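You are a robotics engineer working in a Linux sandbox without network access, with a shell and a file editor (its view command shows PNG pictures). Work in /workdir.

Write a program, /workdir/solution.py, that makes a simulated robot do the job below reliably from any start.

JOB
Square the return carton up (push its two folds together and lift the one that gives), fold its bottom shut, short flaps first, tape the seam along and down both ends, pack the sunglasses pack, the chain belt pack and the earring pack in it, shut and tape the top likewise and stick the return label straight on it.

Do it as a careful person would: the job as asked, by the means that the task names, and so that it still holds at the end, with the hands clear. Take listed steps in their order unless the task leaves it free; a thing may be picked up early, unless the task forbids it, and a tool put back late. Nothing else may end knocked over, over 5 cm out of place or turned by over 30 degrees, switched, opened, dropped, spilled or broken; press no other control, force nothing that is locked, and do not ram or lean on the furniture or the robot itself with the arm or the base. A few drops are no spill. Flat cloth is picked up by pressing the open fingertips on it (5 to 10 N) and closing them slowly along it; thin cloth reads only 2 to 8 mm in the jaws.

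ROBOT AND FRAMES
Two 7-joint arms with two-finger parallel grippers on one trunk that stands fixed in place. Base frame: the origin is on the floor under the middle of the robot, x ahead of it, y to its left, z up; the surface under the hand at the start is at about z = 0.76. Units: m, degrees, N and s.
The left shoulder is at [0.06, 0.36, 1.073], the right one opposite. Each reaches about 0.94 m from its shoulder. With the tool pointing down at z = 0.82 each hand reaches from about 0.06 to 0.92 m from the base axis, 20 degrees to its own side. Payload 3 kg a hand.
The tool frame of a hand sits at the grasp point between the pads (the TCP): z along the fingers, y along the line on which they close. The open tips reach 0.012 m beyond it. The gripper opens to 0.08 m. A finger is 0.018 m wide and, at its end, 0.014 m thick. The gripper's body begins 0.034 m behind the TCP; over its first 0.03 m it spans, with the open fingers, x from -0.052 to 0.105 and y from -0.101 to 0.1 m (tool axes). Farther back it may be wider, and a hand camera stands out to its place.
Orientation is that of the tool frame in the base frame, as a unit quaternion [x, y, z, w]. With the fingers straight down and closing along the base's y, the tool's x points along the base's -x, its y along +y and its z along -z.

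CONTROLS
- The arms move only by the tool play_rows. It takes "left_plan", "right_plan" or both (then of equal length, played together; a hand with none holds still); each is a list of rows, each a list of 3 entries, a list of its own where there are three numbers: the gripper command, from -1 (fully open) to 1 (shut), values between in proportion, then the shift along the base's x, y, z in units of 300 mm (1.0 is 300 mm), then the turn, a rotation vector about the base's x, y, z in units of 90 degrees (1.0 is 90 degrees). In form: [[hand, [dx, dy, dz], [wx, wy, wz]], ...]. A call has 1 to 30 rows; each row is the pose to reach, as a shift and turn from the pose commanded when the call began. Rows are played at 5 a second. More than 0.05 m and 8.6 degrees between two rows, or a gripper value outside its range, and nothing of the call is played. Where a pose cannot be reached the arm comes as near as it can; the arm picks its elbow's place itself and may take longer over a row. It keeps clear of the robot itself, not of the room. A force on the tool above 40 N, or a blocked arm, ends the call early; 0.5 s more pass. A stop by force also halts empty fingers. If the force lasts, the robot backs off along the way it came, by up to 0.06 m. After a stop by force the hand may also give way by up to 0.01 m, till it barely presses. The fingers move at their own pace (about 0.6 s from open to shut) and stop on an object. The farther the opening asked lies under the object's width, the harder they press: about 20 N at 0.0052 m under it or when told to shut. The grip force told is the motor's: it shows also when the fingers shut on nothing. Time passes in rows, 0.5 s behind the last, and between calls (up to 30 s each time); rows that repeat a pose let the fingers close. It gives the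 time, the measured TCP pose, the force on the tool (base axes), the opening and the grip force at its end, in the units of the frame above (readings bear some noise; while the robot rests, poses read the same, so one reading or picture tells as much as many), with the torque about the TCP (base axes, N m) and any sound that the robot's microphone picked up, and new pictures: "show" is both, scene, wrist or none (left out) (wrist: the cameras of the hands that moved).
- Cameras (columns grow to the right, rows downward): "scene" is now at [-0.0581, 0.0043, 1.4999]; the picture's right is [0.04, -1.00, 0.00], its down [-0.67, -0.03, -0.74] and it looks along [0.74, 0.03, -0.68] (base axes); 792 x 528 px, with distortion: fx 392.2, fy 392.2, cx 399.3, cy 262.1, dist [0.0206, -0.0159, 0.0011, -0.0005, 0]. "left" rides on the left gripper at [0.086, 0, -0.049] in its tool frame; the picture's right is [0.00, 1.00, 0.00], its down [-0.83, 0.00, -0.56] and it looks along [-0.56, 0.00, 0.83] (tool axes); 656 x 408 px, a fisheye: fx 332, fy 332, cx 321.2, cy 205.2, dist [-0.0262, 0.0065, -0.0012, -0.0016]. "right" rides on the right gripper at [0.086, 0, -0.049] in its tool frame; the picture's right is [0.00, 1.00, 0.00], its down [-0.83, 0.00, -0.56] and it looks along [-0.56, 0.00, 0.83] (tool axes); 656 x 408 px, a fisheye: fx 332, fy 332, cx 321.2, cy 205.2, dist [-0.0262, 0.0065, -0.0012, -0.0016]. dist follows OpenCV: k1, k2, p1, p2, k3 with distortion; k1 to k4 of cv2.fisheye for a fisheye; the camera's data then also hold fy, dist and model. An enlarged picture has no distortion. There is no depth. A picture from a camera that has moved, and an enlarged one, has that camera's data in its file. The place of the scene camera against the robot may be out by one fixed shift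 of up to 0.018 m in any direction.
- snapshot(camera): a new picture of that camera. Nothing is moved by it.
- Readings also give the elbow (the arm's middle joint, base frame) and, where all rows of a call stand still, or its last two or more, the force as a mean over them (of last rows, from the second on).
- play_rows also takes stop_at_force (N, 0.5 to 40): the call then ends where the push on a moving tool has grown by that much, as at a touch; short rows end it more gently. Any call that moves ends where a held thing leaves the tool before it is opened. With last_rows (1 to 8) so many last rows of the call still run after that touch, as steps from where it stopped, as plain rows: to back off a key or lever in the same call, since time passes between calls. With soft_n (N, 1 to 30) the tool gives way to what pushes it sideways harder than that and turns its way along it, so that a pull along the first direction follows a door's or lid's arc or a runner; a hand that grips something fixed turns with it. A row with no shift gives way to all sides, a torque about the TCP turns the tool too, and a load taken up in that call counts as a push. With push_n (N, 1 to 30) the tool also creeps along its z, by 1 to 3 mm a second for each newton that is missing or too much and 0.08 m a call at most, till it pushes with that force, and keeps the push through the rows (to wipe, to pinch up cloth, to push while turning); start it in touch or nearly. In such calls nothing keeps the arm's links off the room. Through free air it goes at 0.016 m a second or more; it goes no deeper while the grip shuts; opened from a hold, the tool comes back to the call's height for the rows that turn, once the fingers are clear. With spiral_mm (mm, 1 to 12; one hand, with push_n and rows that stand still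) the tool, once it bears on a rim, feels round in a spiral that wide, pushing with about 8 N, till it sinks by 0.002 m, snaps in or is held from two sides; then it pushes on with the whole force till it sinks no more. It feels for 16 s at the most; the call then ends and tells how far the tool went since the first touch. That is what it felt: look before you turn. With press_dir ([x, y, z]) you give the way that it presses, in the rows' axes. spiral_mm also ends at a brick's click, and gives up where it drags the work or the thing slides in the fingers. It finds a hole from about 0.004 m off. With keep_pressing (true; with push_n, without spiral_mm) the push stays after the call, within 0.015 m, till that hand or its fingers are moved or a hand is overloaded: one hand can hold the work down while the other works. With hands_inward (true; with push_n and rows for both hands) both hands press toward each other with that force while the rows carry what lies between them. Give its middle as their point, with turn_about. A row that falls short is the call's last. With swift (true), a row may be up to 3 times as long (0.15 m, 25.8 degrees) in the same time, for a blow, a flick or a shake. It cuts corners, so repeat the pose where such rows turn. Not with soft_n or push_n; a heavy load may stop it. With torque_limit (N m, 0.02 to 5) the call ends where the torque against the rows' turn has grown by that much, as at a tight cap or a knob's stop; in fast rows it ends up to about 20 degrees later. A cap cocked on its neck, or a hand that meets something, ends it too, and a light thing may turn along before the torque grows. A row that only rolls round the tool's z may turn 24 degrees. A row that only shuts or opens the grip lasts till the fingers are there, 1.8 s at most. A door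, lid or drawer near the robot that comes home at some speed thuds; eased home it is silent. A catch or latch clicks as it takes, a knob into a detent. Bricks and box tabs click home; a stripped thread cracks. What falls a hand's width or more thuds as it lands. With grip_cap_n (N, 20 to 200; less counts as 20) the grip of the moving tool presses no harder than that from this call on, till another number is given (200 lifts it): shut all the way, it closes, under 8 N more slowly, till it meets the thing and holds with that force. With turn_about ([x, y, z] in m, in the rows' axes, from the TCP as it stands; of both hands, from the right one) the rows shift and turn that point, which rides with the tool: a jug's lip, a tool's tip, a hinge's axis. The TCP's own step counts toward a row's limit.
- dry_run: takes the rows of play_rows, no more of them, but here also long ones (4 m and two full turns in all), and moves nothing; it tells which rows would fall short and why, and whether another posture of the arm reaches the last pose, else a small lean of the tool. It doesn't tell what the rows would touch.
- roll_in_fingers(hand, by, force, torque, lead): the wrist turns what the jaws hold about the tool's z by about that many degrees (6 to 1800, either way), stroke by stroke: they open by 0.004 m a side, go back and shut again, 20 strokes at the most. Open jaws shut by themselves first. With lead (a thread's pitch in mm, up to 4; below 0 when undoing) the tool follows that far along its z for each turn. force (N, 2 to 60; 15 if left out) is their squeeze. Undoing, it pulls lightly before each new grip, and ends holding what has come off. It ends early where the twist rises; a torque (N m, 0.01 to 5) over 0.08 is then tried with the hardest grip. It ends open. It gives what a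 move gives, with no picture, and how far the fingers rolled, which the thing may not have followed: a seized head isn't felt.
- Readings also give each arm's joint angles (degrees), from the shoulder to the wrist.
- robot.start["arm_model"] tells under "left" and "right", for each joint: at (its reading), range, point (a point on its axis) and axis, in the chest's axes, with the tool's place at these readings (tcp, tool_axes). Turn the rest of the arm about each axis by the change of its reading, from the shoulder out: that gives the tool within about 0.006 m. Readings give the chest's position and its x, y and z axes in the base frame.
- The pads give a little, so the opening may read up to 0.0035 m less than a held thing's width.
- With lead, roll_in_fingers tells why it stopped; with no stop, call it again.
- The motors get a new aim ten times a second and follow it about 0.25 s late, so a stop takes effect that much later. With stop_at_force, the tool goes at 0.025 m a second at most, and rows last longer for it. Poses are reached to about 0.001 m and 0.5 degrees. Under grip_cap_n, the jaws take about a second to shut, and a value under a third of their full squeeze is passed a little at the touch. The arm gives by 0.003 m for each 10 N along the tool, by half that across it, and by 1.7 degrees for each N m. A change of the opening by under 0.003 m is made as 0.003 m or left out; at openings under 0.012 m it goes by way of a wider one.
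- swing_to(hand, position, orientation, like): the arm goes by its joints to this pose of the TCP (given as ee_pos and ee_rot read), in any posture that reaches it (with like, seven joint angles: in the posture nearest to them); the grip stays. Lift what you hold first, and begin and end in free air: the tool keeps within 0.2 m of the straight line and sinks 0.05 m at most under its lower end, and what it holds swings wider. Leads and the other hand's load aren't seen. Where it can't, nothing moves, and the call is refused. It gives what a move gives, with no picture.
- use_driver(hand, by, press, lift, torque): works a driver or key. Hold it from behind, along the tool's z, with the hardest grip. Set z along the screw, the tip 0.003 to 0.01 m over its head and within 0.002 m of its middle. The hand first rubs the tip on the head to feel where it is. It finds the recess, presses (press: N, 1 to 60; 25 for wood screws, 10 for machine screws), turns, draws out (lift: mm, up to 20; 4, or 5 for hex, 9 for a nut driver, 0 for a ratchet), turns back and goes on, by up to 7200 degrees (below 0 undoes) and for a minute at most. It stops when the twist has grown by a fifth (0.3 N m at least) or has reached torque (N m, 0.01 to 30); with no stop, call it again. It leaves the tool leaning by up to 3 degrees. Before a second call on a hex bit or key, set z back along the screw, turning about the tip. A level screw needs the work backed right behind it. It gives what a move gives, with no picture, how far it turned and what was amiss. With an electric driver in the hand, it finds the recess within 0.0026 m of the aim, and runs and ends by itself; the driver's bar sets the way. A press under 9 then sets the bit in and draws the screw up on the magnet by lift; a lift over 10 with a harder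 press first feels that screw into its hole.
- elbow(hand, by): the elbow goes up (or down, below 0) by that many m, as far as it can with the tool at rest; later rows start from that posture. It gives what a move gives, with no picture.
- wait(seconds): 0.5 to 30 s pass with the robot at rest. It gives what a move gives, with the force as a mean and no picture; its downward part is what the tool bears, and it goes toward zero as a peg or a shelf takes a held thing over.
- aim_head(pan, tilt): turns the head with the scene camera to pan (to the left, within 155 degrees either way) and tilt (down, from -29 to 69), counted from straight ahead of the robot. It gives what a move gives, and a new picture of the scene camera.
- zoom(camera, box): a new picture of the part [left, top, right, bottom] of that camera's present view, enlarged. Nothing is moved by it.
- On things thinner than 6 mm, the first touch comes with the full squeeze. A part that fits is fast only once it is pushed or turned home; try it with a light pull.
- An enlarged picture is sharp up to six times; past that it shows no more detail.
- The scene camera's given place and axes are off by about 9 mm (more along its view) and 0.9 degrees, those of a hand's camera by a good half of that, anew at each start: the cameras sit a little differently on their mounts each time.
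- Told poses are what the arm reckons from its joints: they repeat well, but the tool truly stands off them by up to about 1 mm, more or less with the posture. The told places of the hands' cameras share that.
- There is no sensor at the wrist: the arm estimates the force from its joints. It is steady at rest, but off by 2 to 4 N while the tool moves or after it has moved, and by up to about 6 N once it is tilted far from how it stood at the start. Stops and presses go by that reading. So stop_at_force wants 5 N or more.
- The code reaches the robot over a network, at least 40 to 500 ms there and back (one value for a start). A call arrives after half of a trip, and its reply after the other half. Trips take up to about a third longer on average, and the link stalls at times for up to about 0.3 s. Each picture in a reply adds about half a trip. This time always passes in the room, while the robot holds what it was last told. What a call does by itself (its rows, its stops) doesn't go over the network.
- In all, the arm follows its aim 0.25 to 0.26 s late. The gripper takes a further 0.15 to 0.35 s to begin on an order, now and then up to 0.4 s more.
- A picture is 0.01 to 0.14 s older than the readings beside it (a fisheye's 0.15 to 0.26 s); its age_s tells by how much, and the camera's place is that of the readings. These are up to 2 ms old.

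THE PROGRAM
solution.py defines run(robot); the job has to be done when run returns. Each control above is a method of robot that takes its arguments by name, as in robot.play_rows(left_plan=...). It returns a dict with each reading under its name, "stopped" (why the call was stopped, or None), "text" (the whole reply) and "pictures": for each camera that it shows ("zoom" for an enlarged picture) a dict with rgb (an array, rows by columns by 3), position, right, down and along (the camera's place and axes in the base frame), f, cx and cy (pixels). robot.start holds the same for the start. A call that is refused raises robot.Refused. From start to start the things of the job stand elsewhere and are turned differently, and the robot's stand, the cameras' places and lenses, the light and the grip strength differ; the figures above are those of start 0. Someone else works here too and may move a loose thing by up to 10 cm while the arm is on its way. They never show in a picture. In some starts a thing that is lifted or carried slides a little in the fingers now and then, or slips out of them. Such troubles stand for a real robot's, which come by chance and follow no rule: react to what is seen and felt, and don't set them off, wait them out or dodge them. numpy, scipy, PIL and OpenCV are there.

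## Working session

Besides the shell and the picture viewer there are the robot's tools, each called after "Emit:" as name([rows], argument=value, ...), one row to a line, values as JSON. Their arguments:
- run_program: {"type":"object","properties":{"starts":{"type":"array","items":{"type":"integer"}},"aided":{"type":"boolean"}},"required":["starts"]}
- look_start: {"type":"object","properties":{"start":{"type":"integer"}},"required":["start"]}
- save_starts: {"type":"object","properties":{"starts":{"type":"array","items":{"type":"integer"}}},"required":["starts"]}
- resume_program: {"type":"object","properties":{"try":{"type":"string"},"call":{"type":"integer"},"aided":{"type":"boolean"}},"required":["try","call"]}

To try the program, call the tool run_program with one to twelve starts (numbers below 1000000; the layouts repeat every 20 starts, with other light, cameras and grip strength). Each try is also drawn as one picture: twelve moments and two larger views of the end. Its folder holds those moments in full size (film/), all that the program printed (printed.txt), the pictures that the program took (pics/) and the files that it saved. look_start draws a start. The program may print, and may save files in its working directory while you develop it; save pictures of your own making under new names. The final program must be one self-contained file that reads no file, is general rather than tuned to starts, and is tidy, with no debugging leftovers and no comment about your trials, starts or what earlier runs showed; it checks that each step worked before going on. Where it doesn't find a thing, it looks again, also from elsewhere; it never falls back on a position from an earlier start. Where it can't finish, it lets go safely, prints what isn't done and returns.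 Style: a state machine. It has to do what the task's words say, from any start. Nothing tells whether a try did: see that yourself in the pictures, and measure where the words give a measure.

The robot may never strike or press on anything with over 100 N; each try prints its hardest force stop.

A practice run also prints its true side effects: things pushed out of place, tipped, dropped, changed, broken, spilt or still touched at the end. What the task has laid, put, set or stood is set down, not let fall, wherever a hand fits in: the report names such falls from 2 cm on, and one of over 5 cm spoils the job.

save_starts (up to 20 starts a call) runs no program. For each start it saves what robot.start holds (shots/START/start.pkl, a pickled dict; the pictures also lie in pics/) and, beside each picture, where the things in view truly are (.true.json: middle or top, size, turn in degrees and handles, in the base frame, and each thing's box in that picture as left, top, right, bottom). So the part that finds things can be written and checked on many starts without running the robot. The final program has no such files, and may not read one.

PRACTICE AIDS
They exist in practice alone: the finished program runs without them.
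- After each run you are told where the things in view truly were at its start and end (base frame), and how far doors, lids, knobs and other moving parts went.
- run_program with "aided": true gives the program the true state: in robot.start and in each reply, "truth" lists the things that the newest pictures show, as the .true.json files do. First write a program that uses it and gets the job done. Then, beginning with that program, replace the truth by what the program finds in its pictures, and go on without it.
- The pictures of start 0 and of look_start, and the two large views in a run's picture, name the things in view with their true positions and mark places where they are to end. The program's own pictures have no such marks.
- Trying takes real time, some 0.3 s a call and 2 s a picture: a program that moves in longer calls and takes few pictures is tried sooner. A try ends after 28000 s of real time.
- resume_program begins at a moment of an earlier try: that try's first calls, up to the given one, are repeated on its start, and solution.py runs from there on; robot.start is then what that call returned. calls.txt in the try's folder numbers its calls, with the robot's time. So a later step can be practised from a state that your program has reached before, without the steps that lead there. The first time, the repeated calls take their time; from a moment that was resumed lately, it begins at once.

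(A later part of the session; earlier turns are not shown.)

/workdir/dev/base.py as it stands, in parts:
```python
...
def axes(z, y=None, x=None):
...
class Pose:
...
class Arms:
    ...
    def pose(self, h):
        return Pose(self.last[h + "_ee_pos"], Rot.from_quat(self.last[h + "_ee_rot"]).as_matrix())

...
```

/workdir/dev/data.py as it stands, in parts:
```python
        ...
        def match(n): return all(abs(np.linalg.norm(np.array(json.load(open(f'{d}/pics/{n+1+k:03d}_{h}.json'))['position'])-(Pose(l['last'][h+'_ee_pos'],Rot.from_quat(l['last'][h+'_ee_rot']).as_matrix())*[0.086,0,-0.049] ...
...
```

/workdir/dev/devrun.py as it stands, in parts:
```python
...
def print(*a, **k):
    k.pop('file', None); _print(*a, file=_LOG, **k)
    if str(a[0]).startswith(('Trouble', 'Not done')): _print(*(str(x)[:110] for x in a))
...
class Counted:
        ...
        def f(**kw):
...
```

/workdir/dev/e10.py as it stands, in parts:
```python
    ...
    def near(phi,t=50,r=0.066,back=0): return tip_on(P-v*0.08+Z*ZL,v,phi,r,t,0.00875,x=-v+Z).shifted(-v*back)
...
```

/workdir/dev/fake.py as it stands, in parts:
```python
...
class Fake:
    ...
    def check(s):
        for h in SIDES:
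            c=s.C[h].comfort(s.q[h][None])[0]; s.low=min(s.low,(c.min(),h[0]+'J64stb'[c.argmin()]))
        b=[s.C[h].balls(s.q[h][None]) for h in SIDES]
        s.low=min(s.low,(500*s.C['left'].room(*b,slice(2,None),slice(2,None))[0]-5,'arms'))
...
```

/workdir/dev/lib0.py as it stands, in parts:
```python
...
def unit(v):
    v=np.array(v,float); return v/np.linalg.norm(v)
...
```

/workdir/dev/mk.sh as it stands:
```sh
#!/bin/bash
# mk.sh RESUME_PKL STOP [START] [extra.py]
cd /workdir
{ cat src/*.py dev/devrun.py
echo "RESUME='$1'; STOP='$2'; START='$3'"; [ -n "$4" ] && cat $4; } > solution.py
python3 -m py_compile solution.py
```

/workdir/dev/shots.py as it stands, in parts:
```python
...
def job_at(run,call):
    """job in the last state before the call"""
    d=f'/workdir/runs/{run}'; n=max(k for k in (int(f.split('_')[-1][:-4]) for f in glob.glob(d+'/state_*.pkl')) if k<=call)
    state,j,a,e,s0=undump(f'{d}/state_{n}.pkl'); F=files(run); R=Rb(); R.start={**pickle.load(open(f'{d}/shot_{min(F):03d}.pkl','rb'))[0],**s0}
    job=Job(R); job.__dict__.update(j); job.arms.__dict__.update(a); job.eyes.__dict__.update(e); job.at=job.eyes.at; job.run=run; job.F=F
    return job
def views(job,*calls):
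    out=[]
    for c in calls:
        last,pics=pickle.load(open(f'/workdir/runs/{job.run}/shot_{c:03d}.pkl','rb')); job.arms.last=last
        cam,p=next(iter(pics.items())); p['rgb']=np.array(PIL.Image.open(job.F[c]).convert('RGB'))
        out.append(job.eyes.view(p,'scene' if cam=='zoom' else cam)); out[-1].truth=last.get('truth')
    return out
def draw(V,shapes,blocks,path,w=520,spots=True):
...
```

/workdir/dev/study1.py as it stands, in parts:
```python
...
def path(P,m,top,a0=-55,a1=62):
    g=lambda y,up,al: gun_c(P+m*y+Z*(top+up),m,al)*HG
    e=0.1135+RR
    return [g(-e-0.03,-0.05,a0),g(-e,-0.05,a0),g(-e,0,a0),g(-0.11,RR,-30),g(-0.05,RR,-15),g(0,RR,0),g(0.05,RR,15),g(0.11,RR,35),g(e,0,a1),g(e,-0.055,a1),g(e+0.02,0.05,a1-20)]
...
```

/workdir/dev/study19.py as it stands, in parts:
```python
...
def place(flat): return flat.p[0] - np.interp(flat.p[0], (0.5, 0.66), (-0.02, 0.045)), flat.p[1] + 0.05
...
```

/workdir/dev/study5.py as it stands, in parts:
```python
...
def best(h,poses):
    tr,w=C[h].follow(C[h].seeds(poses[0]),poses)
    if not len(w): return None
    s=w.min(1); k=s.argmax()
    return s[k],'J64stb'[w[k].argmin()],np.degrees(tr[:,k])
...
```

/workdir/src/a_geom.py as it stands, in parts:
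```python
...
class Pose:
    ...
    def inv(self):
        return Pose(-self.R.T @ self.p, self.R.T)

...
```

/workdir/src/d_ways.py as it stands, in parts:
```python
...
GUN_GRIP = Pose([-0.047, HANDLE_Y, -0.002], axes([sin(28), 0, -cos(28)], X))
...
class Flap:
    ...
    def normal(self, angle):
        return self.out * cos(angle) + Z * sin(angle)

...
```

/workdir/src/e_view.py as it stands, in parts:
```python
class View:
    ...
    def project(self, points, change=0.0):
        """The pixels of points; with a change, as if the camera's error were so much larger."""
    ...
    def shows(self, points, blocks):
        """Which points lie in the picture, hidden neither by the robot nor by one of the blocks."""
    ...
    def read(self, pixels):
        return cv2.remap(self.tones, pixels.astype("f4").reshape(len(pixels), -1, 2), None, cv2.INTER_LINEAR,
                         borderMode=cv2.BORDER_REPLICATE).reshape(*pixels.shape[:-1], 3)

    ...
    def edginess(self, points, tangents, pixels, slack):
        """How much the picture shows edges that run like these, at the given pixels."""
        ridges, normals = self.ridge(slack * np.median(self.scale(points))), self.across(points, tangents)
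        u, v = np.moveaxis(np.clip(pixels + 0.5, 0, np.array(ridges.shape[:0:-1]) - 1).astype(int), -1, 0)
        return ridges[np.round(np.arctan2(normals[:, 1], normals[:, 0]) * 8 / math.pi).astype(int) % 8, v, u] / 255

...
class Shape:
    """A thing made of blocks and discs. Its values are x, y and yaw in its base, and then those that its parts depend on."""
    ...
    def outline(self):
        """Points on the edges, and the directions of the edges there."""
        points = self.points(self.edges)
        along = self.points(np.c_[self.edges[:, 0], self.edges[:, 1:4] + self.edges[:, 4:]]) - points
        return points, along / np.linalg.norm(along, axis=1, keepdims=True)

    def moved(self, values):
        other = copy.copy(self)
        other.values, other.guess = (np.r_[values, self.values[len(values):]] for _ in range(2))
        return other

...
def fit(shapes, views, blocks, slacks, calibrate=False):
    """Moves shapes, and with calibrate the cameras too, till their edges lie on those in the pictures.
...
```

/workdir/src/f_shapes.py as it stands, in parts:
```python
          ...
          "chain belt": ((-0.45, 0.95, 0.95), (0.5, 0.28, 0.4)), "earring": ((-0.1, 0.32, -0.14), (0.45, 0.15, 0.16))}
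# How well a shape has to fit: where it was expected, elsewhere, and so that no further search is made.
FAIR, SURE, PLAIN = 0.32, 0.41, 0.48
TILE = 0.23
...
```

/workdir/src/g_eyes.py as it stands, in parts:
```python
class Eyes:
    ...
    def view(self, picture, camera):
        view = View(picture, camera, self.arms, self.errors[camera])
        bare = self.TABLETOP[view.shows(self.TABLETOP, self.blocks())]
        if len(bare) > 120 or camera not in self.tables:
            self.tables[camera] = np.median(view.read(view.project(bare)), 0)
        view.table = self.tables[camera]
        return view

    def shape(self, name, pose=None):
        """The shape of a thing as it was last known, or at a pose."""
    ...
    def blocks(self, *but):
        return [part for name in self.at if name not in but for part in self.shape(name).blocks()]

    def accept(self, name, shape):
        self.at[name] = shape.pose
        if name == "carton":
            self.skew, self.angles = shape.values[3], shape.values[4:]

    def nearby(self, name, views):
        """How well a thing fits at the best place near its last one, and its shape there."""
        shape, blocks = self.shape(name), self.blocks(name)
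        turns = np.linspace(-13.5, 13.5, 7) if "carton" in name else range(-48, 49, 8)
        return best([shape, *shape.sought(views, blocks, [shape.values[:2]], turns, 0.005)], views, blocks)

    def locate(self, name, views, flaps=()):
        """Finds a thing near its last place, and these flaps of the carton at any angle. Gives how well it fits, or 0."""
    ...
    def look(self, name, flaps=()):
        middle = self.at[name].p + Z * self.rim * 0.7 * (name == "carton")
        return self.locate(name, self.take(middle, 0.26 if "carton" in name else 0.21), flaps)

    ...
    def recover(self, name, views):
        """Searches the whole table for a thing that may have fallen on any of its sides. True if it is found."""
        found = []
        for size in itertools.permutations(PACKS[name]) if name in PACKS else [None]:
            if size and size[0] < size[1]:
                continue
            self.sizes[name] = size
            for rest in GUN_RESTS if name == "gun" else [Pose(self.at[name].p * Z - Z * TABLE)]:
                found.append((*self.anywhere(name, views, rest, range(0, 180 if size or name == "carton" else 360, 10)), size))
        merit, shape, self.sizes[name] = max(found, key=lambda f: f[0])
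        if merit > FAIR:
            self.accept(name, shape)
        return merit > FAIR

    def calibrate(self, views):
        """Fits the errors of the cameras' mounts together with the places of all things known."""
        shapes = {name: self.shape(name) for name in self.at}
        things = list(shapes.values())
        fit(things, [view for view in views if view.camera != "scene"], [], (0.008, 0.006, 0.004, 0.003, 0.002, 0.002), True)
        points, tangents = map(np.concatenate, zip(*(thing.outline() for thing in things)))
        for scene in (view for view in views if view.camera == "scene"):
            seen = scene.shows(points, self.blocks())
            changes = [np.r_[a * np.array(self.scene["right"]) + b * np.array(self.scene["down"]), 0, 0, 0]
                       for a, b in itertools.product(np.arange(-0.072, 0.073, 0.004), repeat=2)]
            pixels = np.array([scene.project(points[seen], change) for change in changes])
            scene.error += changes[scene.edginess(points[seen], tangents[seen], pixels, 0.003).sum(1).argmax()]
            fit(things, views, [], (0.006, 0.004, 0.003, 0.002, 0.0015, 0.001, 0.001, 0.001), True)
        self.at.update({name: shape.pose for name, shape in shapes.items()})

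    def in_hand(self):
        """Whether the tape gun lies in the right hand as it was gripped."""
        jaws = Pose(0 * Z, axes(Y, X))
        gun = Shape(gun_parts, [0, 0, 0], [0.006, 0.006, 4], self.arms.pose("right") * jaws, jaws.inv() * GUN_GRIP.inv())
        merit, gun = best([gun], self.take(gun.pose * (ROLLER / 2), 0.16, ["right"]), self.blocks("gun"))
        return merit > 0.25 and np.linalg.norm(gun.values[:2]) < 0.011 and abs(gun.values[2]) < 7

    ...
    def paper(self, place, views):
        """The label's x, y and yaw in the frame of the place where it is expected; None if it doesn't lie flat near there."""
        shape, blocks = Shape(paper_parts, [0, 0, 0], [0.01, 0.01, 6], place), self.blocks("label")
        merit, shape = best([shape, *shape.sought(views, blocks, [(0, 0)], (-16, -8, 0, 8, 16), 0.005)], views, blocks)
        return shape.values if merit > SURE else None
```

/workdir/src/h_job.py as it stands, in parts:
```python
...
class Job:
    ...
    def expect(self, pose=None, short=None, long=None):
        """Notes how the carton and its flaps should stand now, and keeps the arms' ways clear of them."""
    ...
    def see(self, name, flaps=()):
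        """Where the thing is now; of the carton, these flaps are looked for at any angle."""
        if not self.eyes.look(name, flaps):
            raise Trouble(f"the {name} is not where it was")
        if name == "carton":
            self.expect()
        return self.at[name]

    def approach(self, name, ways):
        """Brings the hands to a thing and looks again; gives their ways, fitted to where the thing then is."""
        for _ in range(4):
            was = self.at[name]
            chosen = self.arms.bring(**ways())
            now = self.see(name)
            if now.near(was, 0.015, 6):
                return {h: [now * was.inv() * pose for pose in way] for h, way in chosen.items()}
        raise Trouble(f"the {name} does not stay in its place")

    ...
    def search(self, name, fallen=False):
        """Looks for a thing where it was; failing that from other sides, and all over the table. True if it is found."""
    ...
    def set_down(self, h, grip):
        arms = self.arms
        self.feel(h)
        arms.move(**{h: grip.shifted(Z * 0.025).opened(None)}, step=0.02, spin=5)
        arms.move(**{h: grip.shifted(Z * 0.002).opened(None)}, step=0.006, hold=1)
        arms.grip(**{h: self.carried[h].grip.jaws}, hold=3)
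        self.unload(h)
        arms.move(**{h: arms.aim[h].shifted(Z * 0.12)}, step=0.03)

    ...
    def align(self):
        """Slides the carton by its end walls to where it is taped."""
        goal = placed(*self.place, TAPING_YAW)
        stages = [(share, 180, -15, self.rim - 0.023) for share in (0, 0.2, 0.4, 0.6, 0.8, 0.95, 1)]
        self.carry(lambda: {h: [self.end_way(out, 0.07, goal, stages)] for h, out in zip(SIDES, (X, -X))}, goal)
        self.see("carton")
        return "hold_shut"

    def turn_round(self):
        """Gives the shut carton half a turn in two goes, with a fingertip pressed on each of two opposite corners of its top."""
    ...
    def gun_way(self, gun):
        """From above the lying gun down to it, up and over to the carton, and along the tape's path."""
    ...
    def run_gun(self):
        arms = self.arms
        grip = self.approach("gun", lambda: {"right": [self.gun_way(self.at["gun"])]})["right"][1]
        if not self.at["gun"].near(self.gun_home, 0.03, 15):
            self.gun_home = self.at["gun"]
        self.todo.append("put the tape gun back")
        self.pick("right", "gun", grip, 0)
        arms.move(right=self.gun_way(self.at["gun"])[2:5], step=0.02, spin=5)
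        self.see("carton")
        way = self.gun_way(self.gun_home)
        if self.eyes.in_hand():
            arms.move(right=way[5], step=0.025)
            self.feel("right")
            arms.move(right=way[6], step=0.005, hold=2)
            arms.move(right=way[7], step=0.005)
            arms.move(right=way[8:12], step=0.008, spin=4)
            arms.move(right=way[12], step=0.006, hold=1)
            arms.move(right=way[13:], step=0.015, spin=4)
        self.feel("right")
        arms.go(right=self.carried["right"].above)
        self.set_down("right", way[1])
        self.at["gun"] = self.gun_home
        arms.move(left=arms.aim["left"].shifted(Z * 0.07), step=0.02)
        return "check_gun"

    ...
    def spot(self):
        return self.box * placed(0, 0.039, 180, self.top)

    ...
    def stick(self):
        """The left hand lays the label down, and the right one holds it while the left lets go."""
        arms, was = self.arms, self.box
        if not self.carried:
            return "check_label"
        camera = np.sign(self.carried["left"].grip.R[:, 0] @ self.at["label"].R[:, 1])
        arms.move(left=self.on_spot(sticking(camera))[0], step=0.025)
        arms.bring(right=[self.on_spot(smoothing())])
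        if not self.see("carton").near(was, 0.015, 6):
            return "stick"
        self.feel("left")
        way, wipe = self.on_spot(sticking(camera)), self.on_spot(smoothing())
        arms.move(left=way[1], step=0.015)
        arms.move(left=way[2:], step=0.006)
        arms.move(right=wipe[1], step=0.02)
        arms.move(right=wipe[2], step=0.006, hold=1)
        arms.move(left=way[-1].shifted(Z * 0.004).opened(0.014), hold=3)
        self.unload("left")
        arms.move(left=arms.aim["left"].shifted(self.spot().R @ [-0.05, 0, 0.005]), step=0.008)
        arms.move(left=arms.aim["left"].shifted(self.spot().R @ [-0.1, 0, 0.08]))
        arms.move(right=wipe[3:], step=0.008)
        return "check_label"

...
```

View /tmp/m.png

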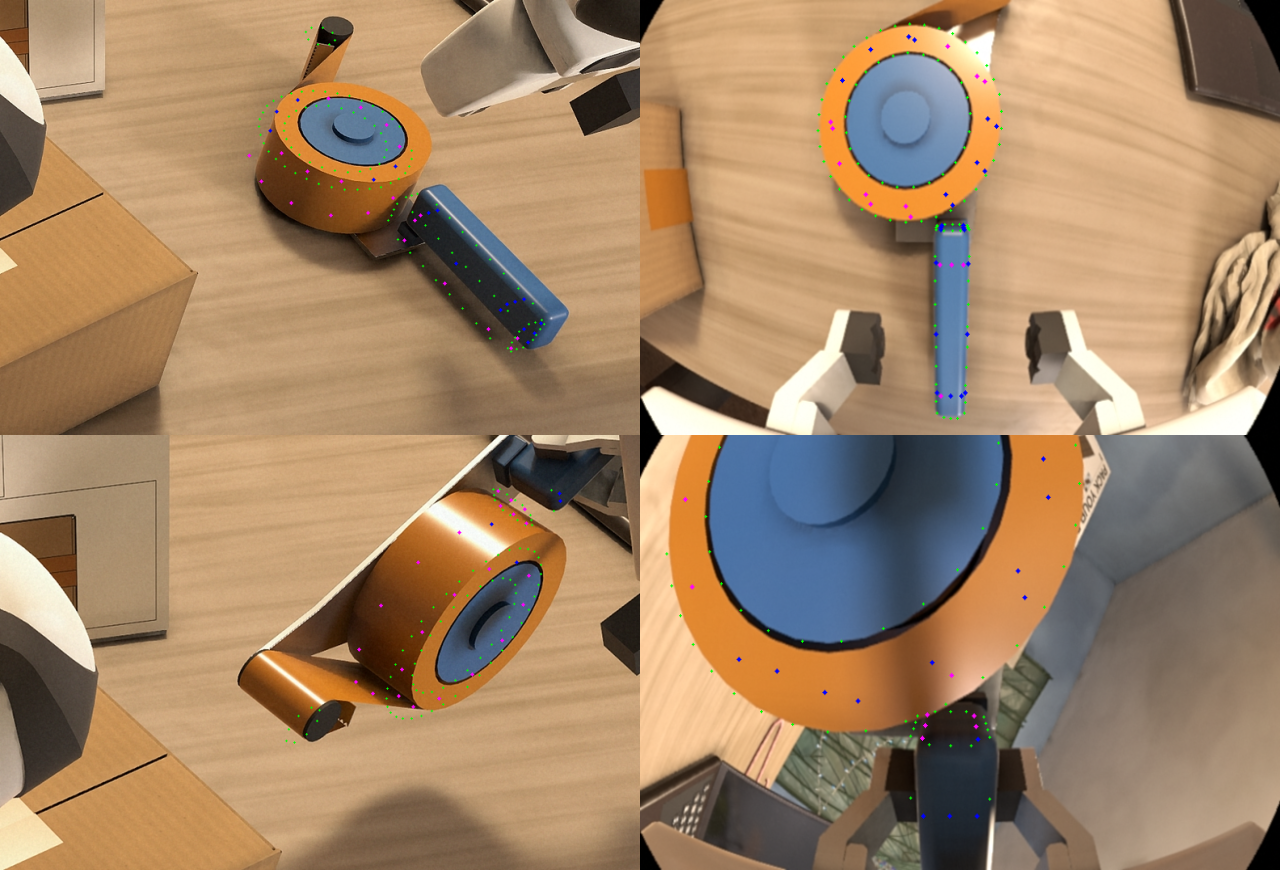

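```bash
cd /workdir; cat > /tmp/t3.py <<'EOF'
import sys; sys.path.insert(0,'/workdir/dev')
from shots import *
job=job_at('062_start28',16); E=job.eyes
print({k:np.round(e*1000,1) for k,e in E.errors.items()}); cs=sorted(k for k in job.F if k<16); print(cs,[job.F[c][-9:] for c in cs])
V=views(job,*cs); sc=[v for v in V if v.camera=='scene']; print(sc[0].picture['rgb'].shape, sc[0].picture['f'])
draw(sc,[E.shape(n) for n in E.at],[],'/tmp/m.png',1400,False)
for r in ('21','40'): print({k:np.round(e*1000,1) for k,e in job_at('062_start'+r,16).eyes.errors.items()})
EOF
OMP_NUM_THREADS=1 python3 /tmp/t3.py
```

```text
{'scene': array([13. , 32.2, -5.2, -0.1, 16. , -9.2]), 'left': array([ 2.7,  1. , -0.6,  1.1,  5.5,  0.6]), 'right': array([  2. ,  -0.2,  -4.8,  -1.5, -12.4,  -6. ])}
[3, 4, 5, 9, 10, 14, 15] ['_left.png', 'right.png', '_zoom.png', '_left.png', 'right.png', '_left.png', 'right.png']
(524, 792, 3) 605.5
{'scene': array([-15.1,  -5. ,   3.9, -10.1,   5.8,  -8. ]), 'left': array([  1.5,  -2.8, -10.2,   0.4,  -5.6,  -1.7]), 'right': array([-1.1,  3.3,  3.7,  0.1, -0.7, -0.5])}
{'scene': array([ 0.9, -1.1, -0.9,  8. , -1.4,  5.2]), 'left': array([ 0.7,  1.9,  2.4, -7.1,  3.8,  1. ]), 'right': array([-1.5,  4.4, -2.9,  7.2, -2.8,  5.8])}
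```

View /tmp/m.png

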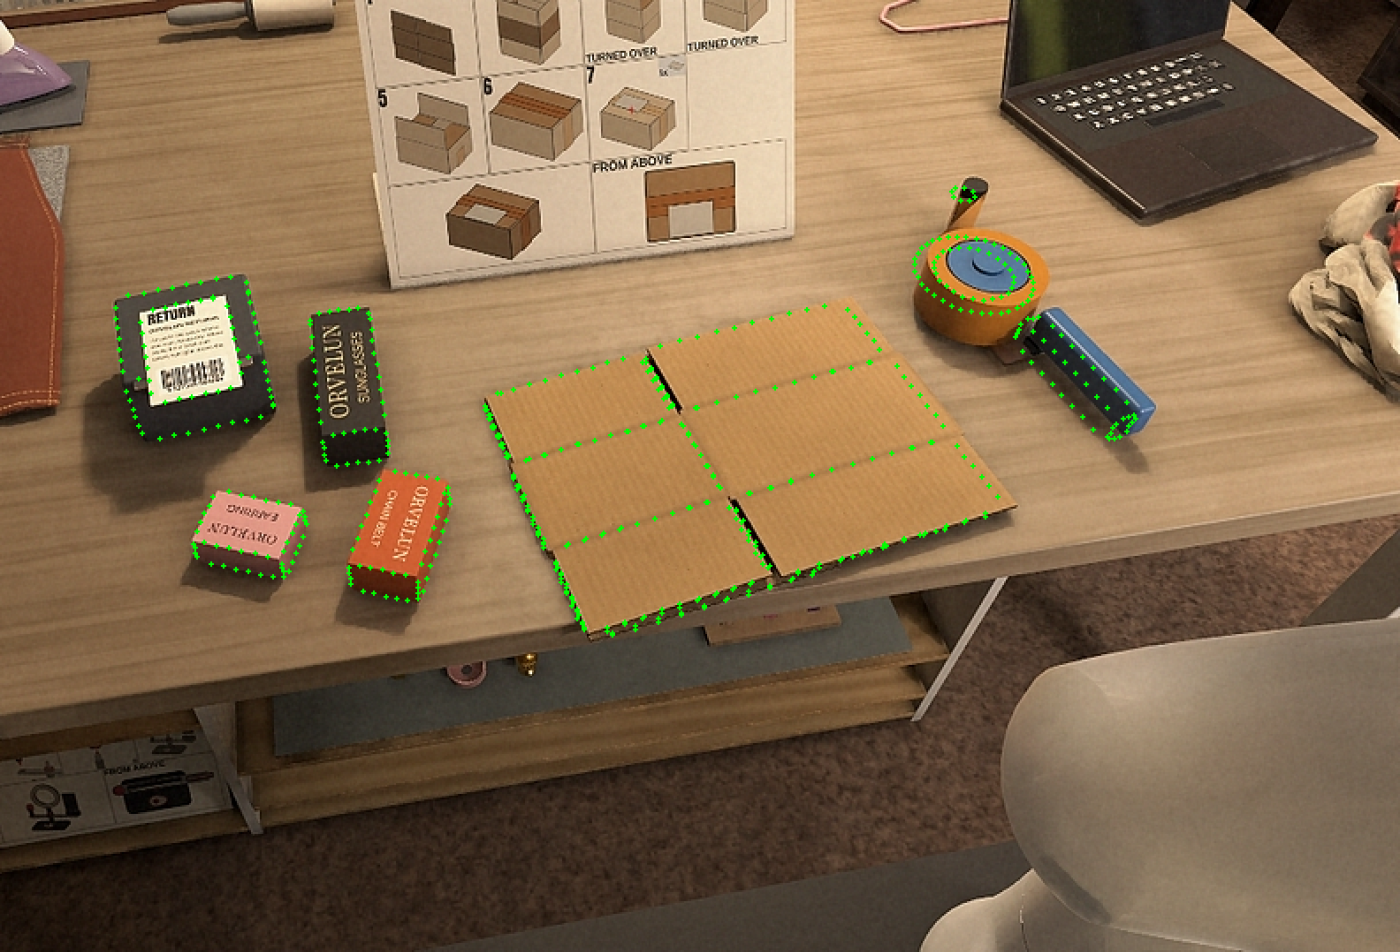

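```bash
cd /workdir; python3 - <<'EOF'
p='src/g_eyes.py'; s=open(p).read()
old=s[s.index("        points, tangents = map(np.concatenate"):s.index("        self.at.update({name: shape.pose")]
new='''        for scene in (view for view in views if view.camera == "scene"):
            scene.error += self.offset(scene, things)
            fit(things, views, [], (0.006, 0.004, 0.003, 0.002, 0.0015, 0.001, 0.001, 0.001), True)
'''
s=s.replace(old,new)
old='''    def in_hand(self):
'''
new='''    def offset(self, scene, things):
        """Roughly how the scene camera has to be shifted and rolled to show the things where they are."""
        points, tangents = map(np.concatenate, zip(*(thing.outline() for thing in things)))
        seen, found = scene.shows(points, self.blocks()), []
        along = unit(points.mean(0) - scene.eye)
        shifts = np.array(list(itertools.product(np.arange(-0.072, 0.073, 0.004), repeat=2))) @ axes(along, Y).T[:2]
        for depth, roll in itertools.product(np.linspace(-0.06, 0.06, 9), np.linspace(-0.042, 0.042, 7)):
            change = np.r_[depth * along, roll * along]
            worth = scene.edginess(points[seen], tangents[seen], scene.project(points[seen] - shifts[:, None], change), 0.003).sum(1)
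            found.append((worth.max(), change + np.r_[shifts[worth.argmax()], 0, 0, 0]))
        return max(found, key=lambda f: f[0])[1]

    def in_hand(self):
'''
s=s.replace(old,new); open(p,'w').write(s)
EOF
cat > /tmp/t3.py <<'EOF'
import sys,time; sys.path.insert(0,'/workdir/dev')
from shots import *
rng=np.random.default_rng(1)
for r in sys.argv[1:]:
    job=job_at(r,16); E=job.eyes; cs=sorted(k for k in job.F if k<16); V=views(job,*cs); sc=[v for v in V if v.camera=='scene'][0]
    at=dict(E.at); errs={k:e.copy() for k,e in E.errors.items()}; P0=dict(sc.picture); ref=None
    for k in range(6):
        E.at.update(at)
        for c in errs: E.errors[c][:]=errs[c]*(c!='scene')
        d=rng.normal(0,[.012,.012,.016])*(k>0); w=Rot.from_rotvec(rng.normal(0,.013,3)*(k>0))
        sc.picture={**P0,'position':P0['position']+d,**{a:w.apply(P0[a]) for a in('right','down','along')}}
        t=time.time(); E.calibrate(V); pts=np.array([p.p for p in E.at.values()]+[at['flat carton'].p+Z*.18]); px=sc.project(pts)
        ref=px if ref is None else ref
        print(r[-7:],k,np.round(E.errors['scene']*1000).astype(int),'dpx',np.round(np.abs(px-ref).max(),1),'sure',round(fit([E.shape(n) for n in E.at],[sc],[],(.001,)),2),'gun',round(fit([E.shape('gun')],[sc],[],(.001,)),2),round(time.time()-t,1))
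EOF
export OMP_NUM_THREADS=1; python3 /tmp/t3.py 062_start28 062_start40 & python3 /tmp/t3.py 062_start21 > /tmp/o2; wait; cat /tmp/o2
```

```text
start28 0 [ 11   9 -17  23   7   3] dpx 0.0 sure 0.68 gun 0.71 3.8
start28 1 [ 18   2 -22  19   7  -4] dpx 0.0 sure 0.68 gun 0.71 3.8
start28 2 [20 11 -9 15  6  7] dpx 0.1 sure 0.68 gun 0.71 3.8
start28 3 [ 21  12 -16  26  -9 -10] dpx 0.0 sure 0.68 gun 0.71 3.9
start28 4 [ 43  32 -14  29   4   1] dpx 0.1 sure 0.68 gun 0.71 3.7
start28 5 [-14  22 -10  -4  -1  -5] dpx 0.1 sure 0.68 gun 0.7 3.8
start40 0 [ 1 -1 -1  8 -1  5] dpx 0.0 sure 0.61 gun 0.7 3.7
start40 1 [ 2 10  1  7 -2 12] dpx 0.0 sure 0.61 gun 0.7 3.6
start40 2 [ -6 -11  -5  18 -10  11] dpx 0.1 sure 0.61 gun 0.69 3.9
start40 3 [ -9  11 -15   8  15  10] dpx 0.1 sure 0.61 gun 0.7 3.6
start40 4 [ 0 -4 14 22 -4 11] dpx 0.1 sure 0.61 gun 0.7 3.7
start40 5 [ -2 -10  25   5 -18   9] dpx 0.0 sure 0.61 gun 0.7 3.7
start21 0 [-15  -5   4 -10   6  -8] dpx 0.0 sure 0.64 gun 0.72 4.2
start21 1 [ -9 -12  -2 -14   5 -15] dpx 0.0 sure 0.64 gun 0.72 4.2
start21 2 [ -6  -3  11 -18   5  -4] dpx 0.0 sure 0.64 gun 0.72 3.9
start21 3 [ -5  -2   4  -7 -11 -21] dpx 0.0 sure 0.64 gun 0.72 3.8
start21 4 [ 17  17   6  -4   2 -10] dpx 0.1 sure 0.64 gun 0.72 3.7
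start21 5 [-40   8  11 -36  -2 -16] dpx 0.1 sure 0.64 gun 0.72 3.7
```

```bash
cd /workdir; cat > /tmp/t4.py <<'EOF'
import sys,time; sys.path.insert(0,'/workdir/dev')
from shots import *
job=job_at('062_start28',16); E=job.eyes; V=views(job,*sorted(k for k in job.F if k<16)); E.errors['scene'][:]=0; E.calibrate(V); errs=E.errors
def at(run,c):
    job=job_at(run,c)
    if run.endswith('28'): job.eyes.errors=errs
    return job,job.eyes
job,E=at('062_start28',523)
print('gun',E.nearby('gun',views(job,513,514,515))[0]); m,s=E.nearby('carton',views(job,521,522,523)); print('carton',m,s.values[:3])
W=views(job,524,525); jaws=Pose(0*Z,axes(Y,X))
m,g=best([Shape(gun_parts,[0,0,0],[.006,.006,4],job.arms.pose('right')*jaws,jaws.inv()*GUN_GRIP.inv())],W,E.blocks('gun')); print('in hand',m,g.values)
ims=[]
for run,c in (('062_start28',681),('062_start40',598),('062_start21',643)):
    job,E=at(run,c-1); cs=sorted(k for k in job.F if k<=c)[-5:]; V=views(job,cs[0],cs[-1]); E.locate('carton',views(job,*cs[1:4]))
    B=E.blocks('label'); shape=Shape(paper_parts,[0,0,0],[.01,.01,6],job.spot()); m,s=best([shape],V,B)
    print(run,round(m,2),np.round(s.values,4),'edges',fit([s.moved(s.values)],V,B,(.001,)),s.worth(V,B,.001).ravel())
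    draw(V,[s],B,'/tmp/a.png',560); ims.append(np.array(PIL.Image.open('/tmp/a.png')))
PIL.Image.fromarray(np.concatenate(ims[:2])).save('/tmp/m.png')
EOF
OMP_NUM_THREADS=1 python3 /tmp/t4.py
```

```text
gun 0.5345861120654196
carton 0.4159052578702823 [  0.52290549  -0.25965177 109.87789241]
in hand 0.4223511007640003 [-1.67430771e-04 -1.71735547e-03  2.23528300e+00]
062_start28 0.28 [ 1.0000e-04 -3.0000e-04 -1.0746e+00] edges 0.5887480376428046 [0.61813725 0.13217557]
062_start40 0.26 [0.0007 0.0003 0.2869] edges 0.6079374176669059 [0.62065826 0.11280246]
062_start21 0.29 [ 0.0007 -0.0003  0.1128] edges 0.5870418817350543 [0.62037815 0.14038055]
```

View /tmp/m.png

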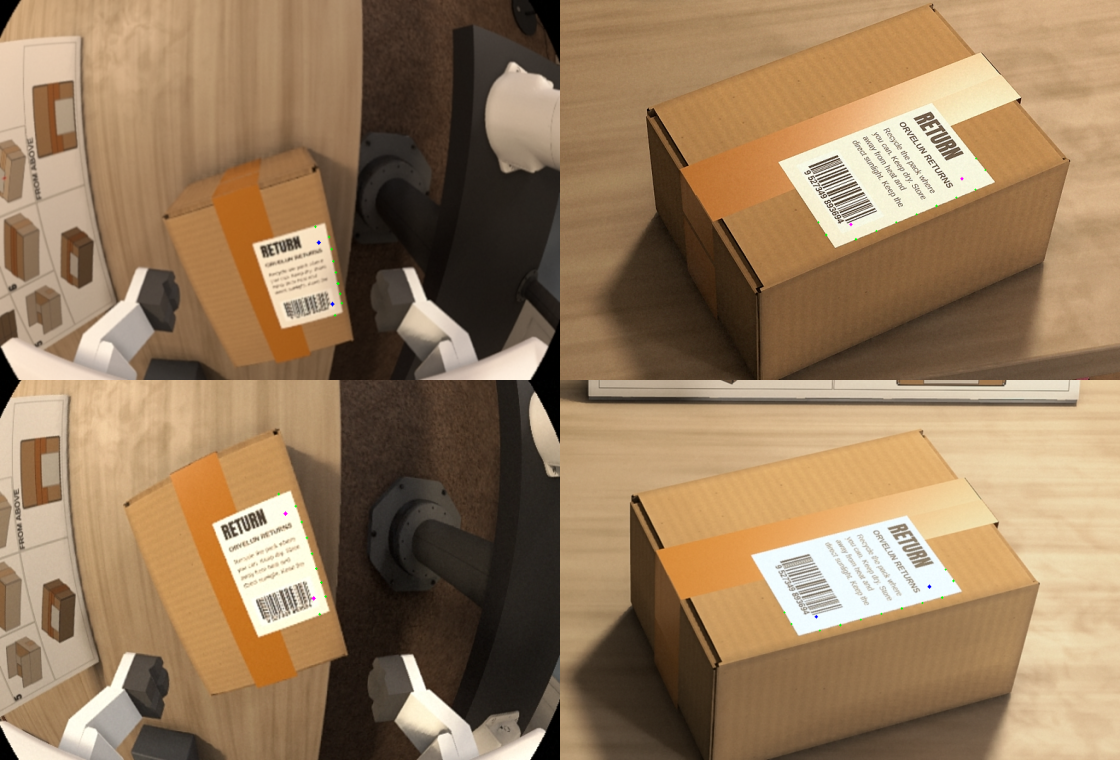

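```bash
cd /workdir; cat dev/sub.py; python3 - <<'EOF'
def sub(f,old,new):
    p='src/'+f; s=open(p).read(); assert s.count(old)==1,(f,old,s.count(old)); open(p,'w').write(s.replace(old,new))
sub('f_shapes.py','''# How well a shape has to fit: where it was expected, elsewhere, and so that no further search is made.
FAIR, SURE, PLAIN = 0.32, 0.41, 0.48''','''# How well a shape has to fit: where it was expected, as the best of a thorough search, and elsewhere at one look.
FAIR, GOOD, SURE = 0.25, 0.33, 0.41''')
sub('g_eyes.py','''        if merit > FAIR:
            self.accept(name, shape)
        return merit > FAIR
''','''        if merit > GOOD:
            self.accept(name, shape)
        return merit > GOOD
''')
sub('g_eyes.py','return merit > 0.25 and','return merit > FAIR and')
sub('g_eyes.py','place), self.blocks("label")','place), self.blocks("label", "carton")')
sub('g_eyes.py','return shape.values if merit > SURE else None','return shape.values if merit > GOOD else None')
sub('h_job.py','''    def approach(self, name, ways):
''','''    def stays(self):
        """Whether the carton is still in its place. A look past the arms doesn't tell that place any better."""
        was = self.box
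        if self.see("carton").near(was, 0.012, 5):
            self.expect(was)
            return True
        return False

    def approach(self, name, ways):
''')
sub('h_job.py','''        self.see("carton")
        way = self.gun_way(self.gun_home)
        if self.eyes.in_hand():
''','''        way = self.gun_way(self.gun_home)
        if self.stays() and self.eyes.in_hand():
''')
sub('h_job.py','''        arms, was = self.arms, self.box
        if not self.carried:''','''        arms = self.arms
        if not self.carried:''')
sub('h_job.py','''        if not self.see("carton").near(was, 0.015, 6):
            return "stick"''','''        if not self.stays():
            return "stick"''')
EOF
sed -i 's/E.blocks(.label.); shape/E.blocks("label","carton"); shape/' /tmp/t4.py; OMP_NUM_THREADS=1 python3 /tmp/t4.py | tail -3
```

```text
def sub(path, old, new):
    path='/workdir/'+path; s=open(path).read()
    assert s.count(old)==1,(path,old[:80],s.count(old))
    open(path,'w').write(s.replace(old,new))
def between(path, a, b, new):
    path='/workdir/'+path; s=open(path).read()
    assert s.count(a)==1,(path,a,s.count(a))
    i=s.index(a); j=s.index(b,i+1) if b else len(s)
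    open(path,'w').write(s[:i]+new+s[j:])
062_start28 0.51 [ 2.0000e-04 -0.0000e+00 -1.0584e+00] edges 0.6415358294574688 [0.79497154 0.41647788]
062_start40 0.54 [0.0005 0.0008 0.2674] edges 0.7319278997323572 [0.81230234 0.39584438]
062_start21 0.53 [0.0006 0.0004 0.0494] edges 0.7029420304109822 [0.81442125 0.40353344]
```

```bash
cd /workdir; df -h . | tail -1; du -sh runs | cut -f1; du -sh runs/062_start40 | cut -f1; dev/mk.sh "" "" ""; cat > dev/brief.sh <<'EOF'
#!/bin/bash
# brief.sh RUNPREFIX: troubles, weak fits and state sequence
for d in /workdir/runs/$1*; do echo "## $(basename $d) $(tail -1 $d/log.txt | cut -c1-150)"
grep "^==" $d/log.txt | awk '{print $2}' | sed 's/check_gun//; s/check_square//; s/check_flip//; s/check_tape//; s/hold_shut/h/; s/run_gun/G/; s/turn_round/t/; s/fold_long/fl/; s/fold_short/fs/; s/make_room/mr/; s/spread/sp/; s/check_label/cl/' | grep . | tr '\n' ' '; echo
grep -v "^==" $d/log.txt | sed 's/^ *//' | python3 -c "
import sys,re
for l in sys.stdin:
    m=re.match(r'\d+ (locate|anywhere) .*? (0\.\d\d)',l); e=re.search(r'err \[ *(\S+) +(\S+?) *\] (\S+)',l); o=re.search(r'off \[ *(\S+) +(\S+?) *\] (\S+)',l)
    if m and float(m[2])>=${2:-0.38} and not (e and (max(abs(float(e[1])),abs(float(e[2])))>3.5 or abs(float(e[3]))>2.5)) and not (o and (max(abs(float(o[1])),abs(float(o[2])))>12 or abs(float(o[3]))>14)) and 'tilt' not in l: continue
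    if re.match(r'\d+ (calibrate|in_hand 1 0\.[3-9]|taped \[1 1 1 1 1 (0 0|1 1)\]|inside -?\d)',l) or l.startswith('refused swing_to it found no way'): continue
    print('  ',l.rstrip()[:135])
" | head -${3:-25}; done
EOF
chmod +x dev/brief.sh
```

```text
/dev/vda        252G  2.2G   79G   3% /
707M
138M
```

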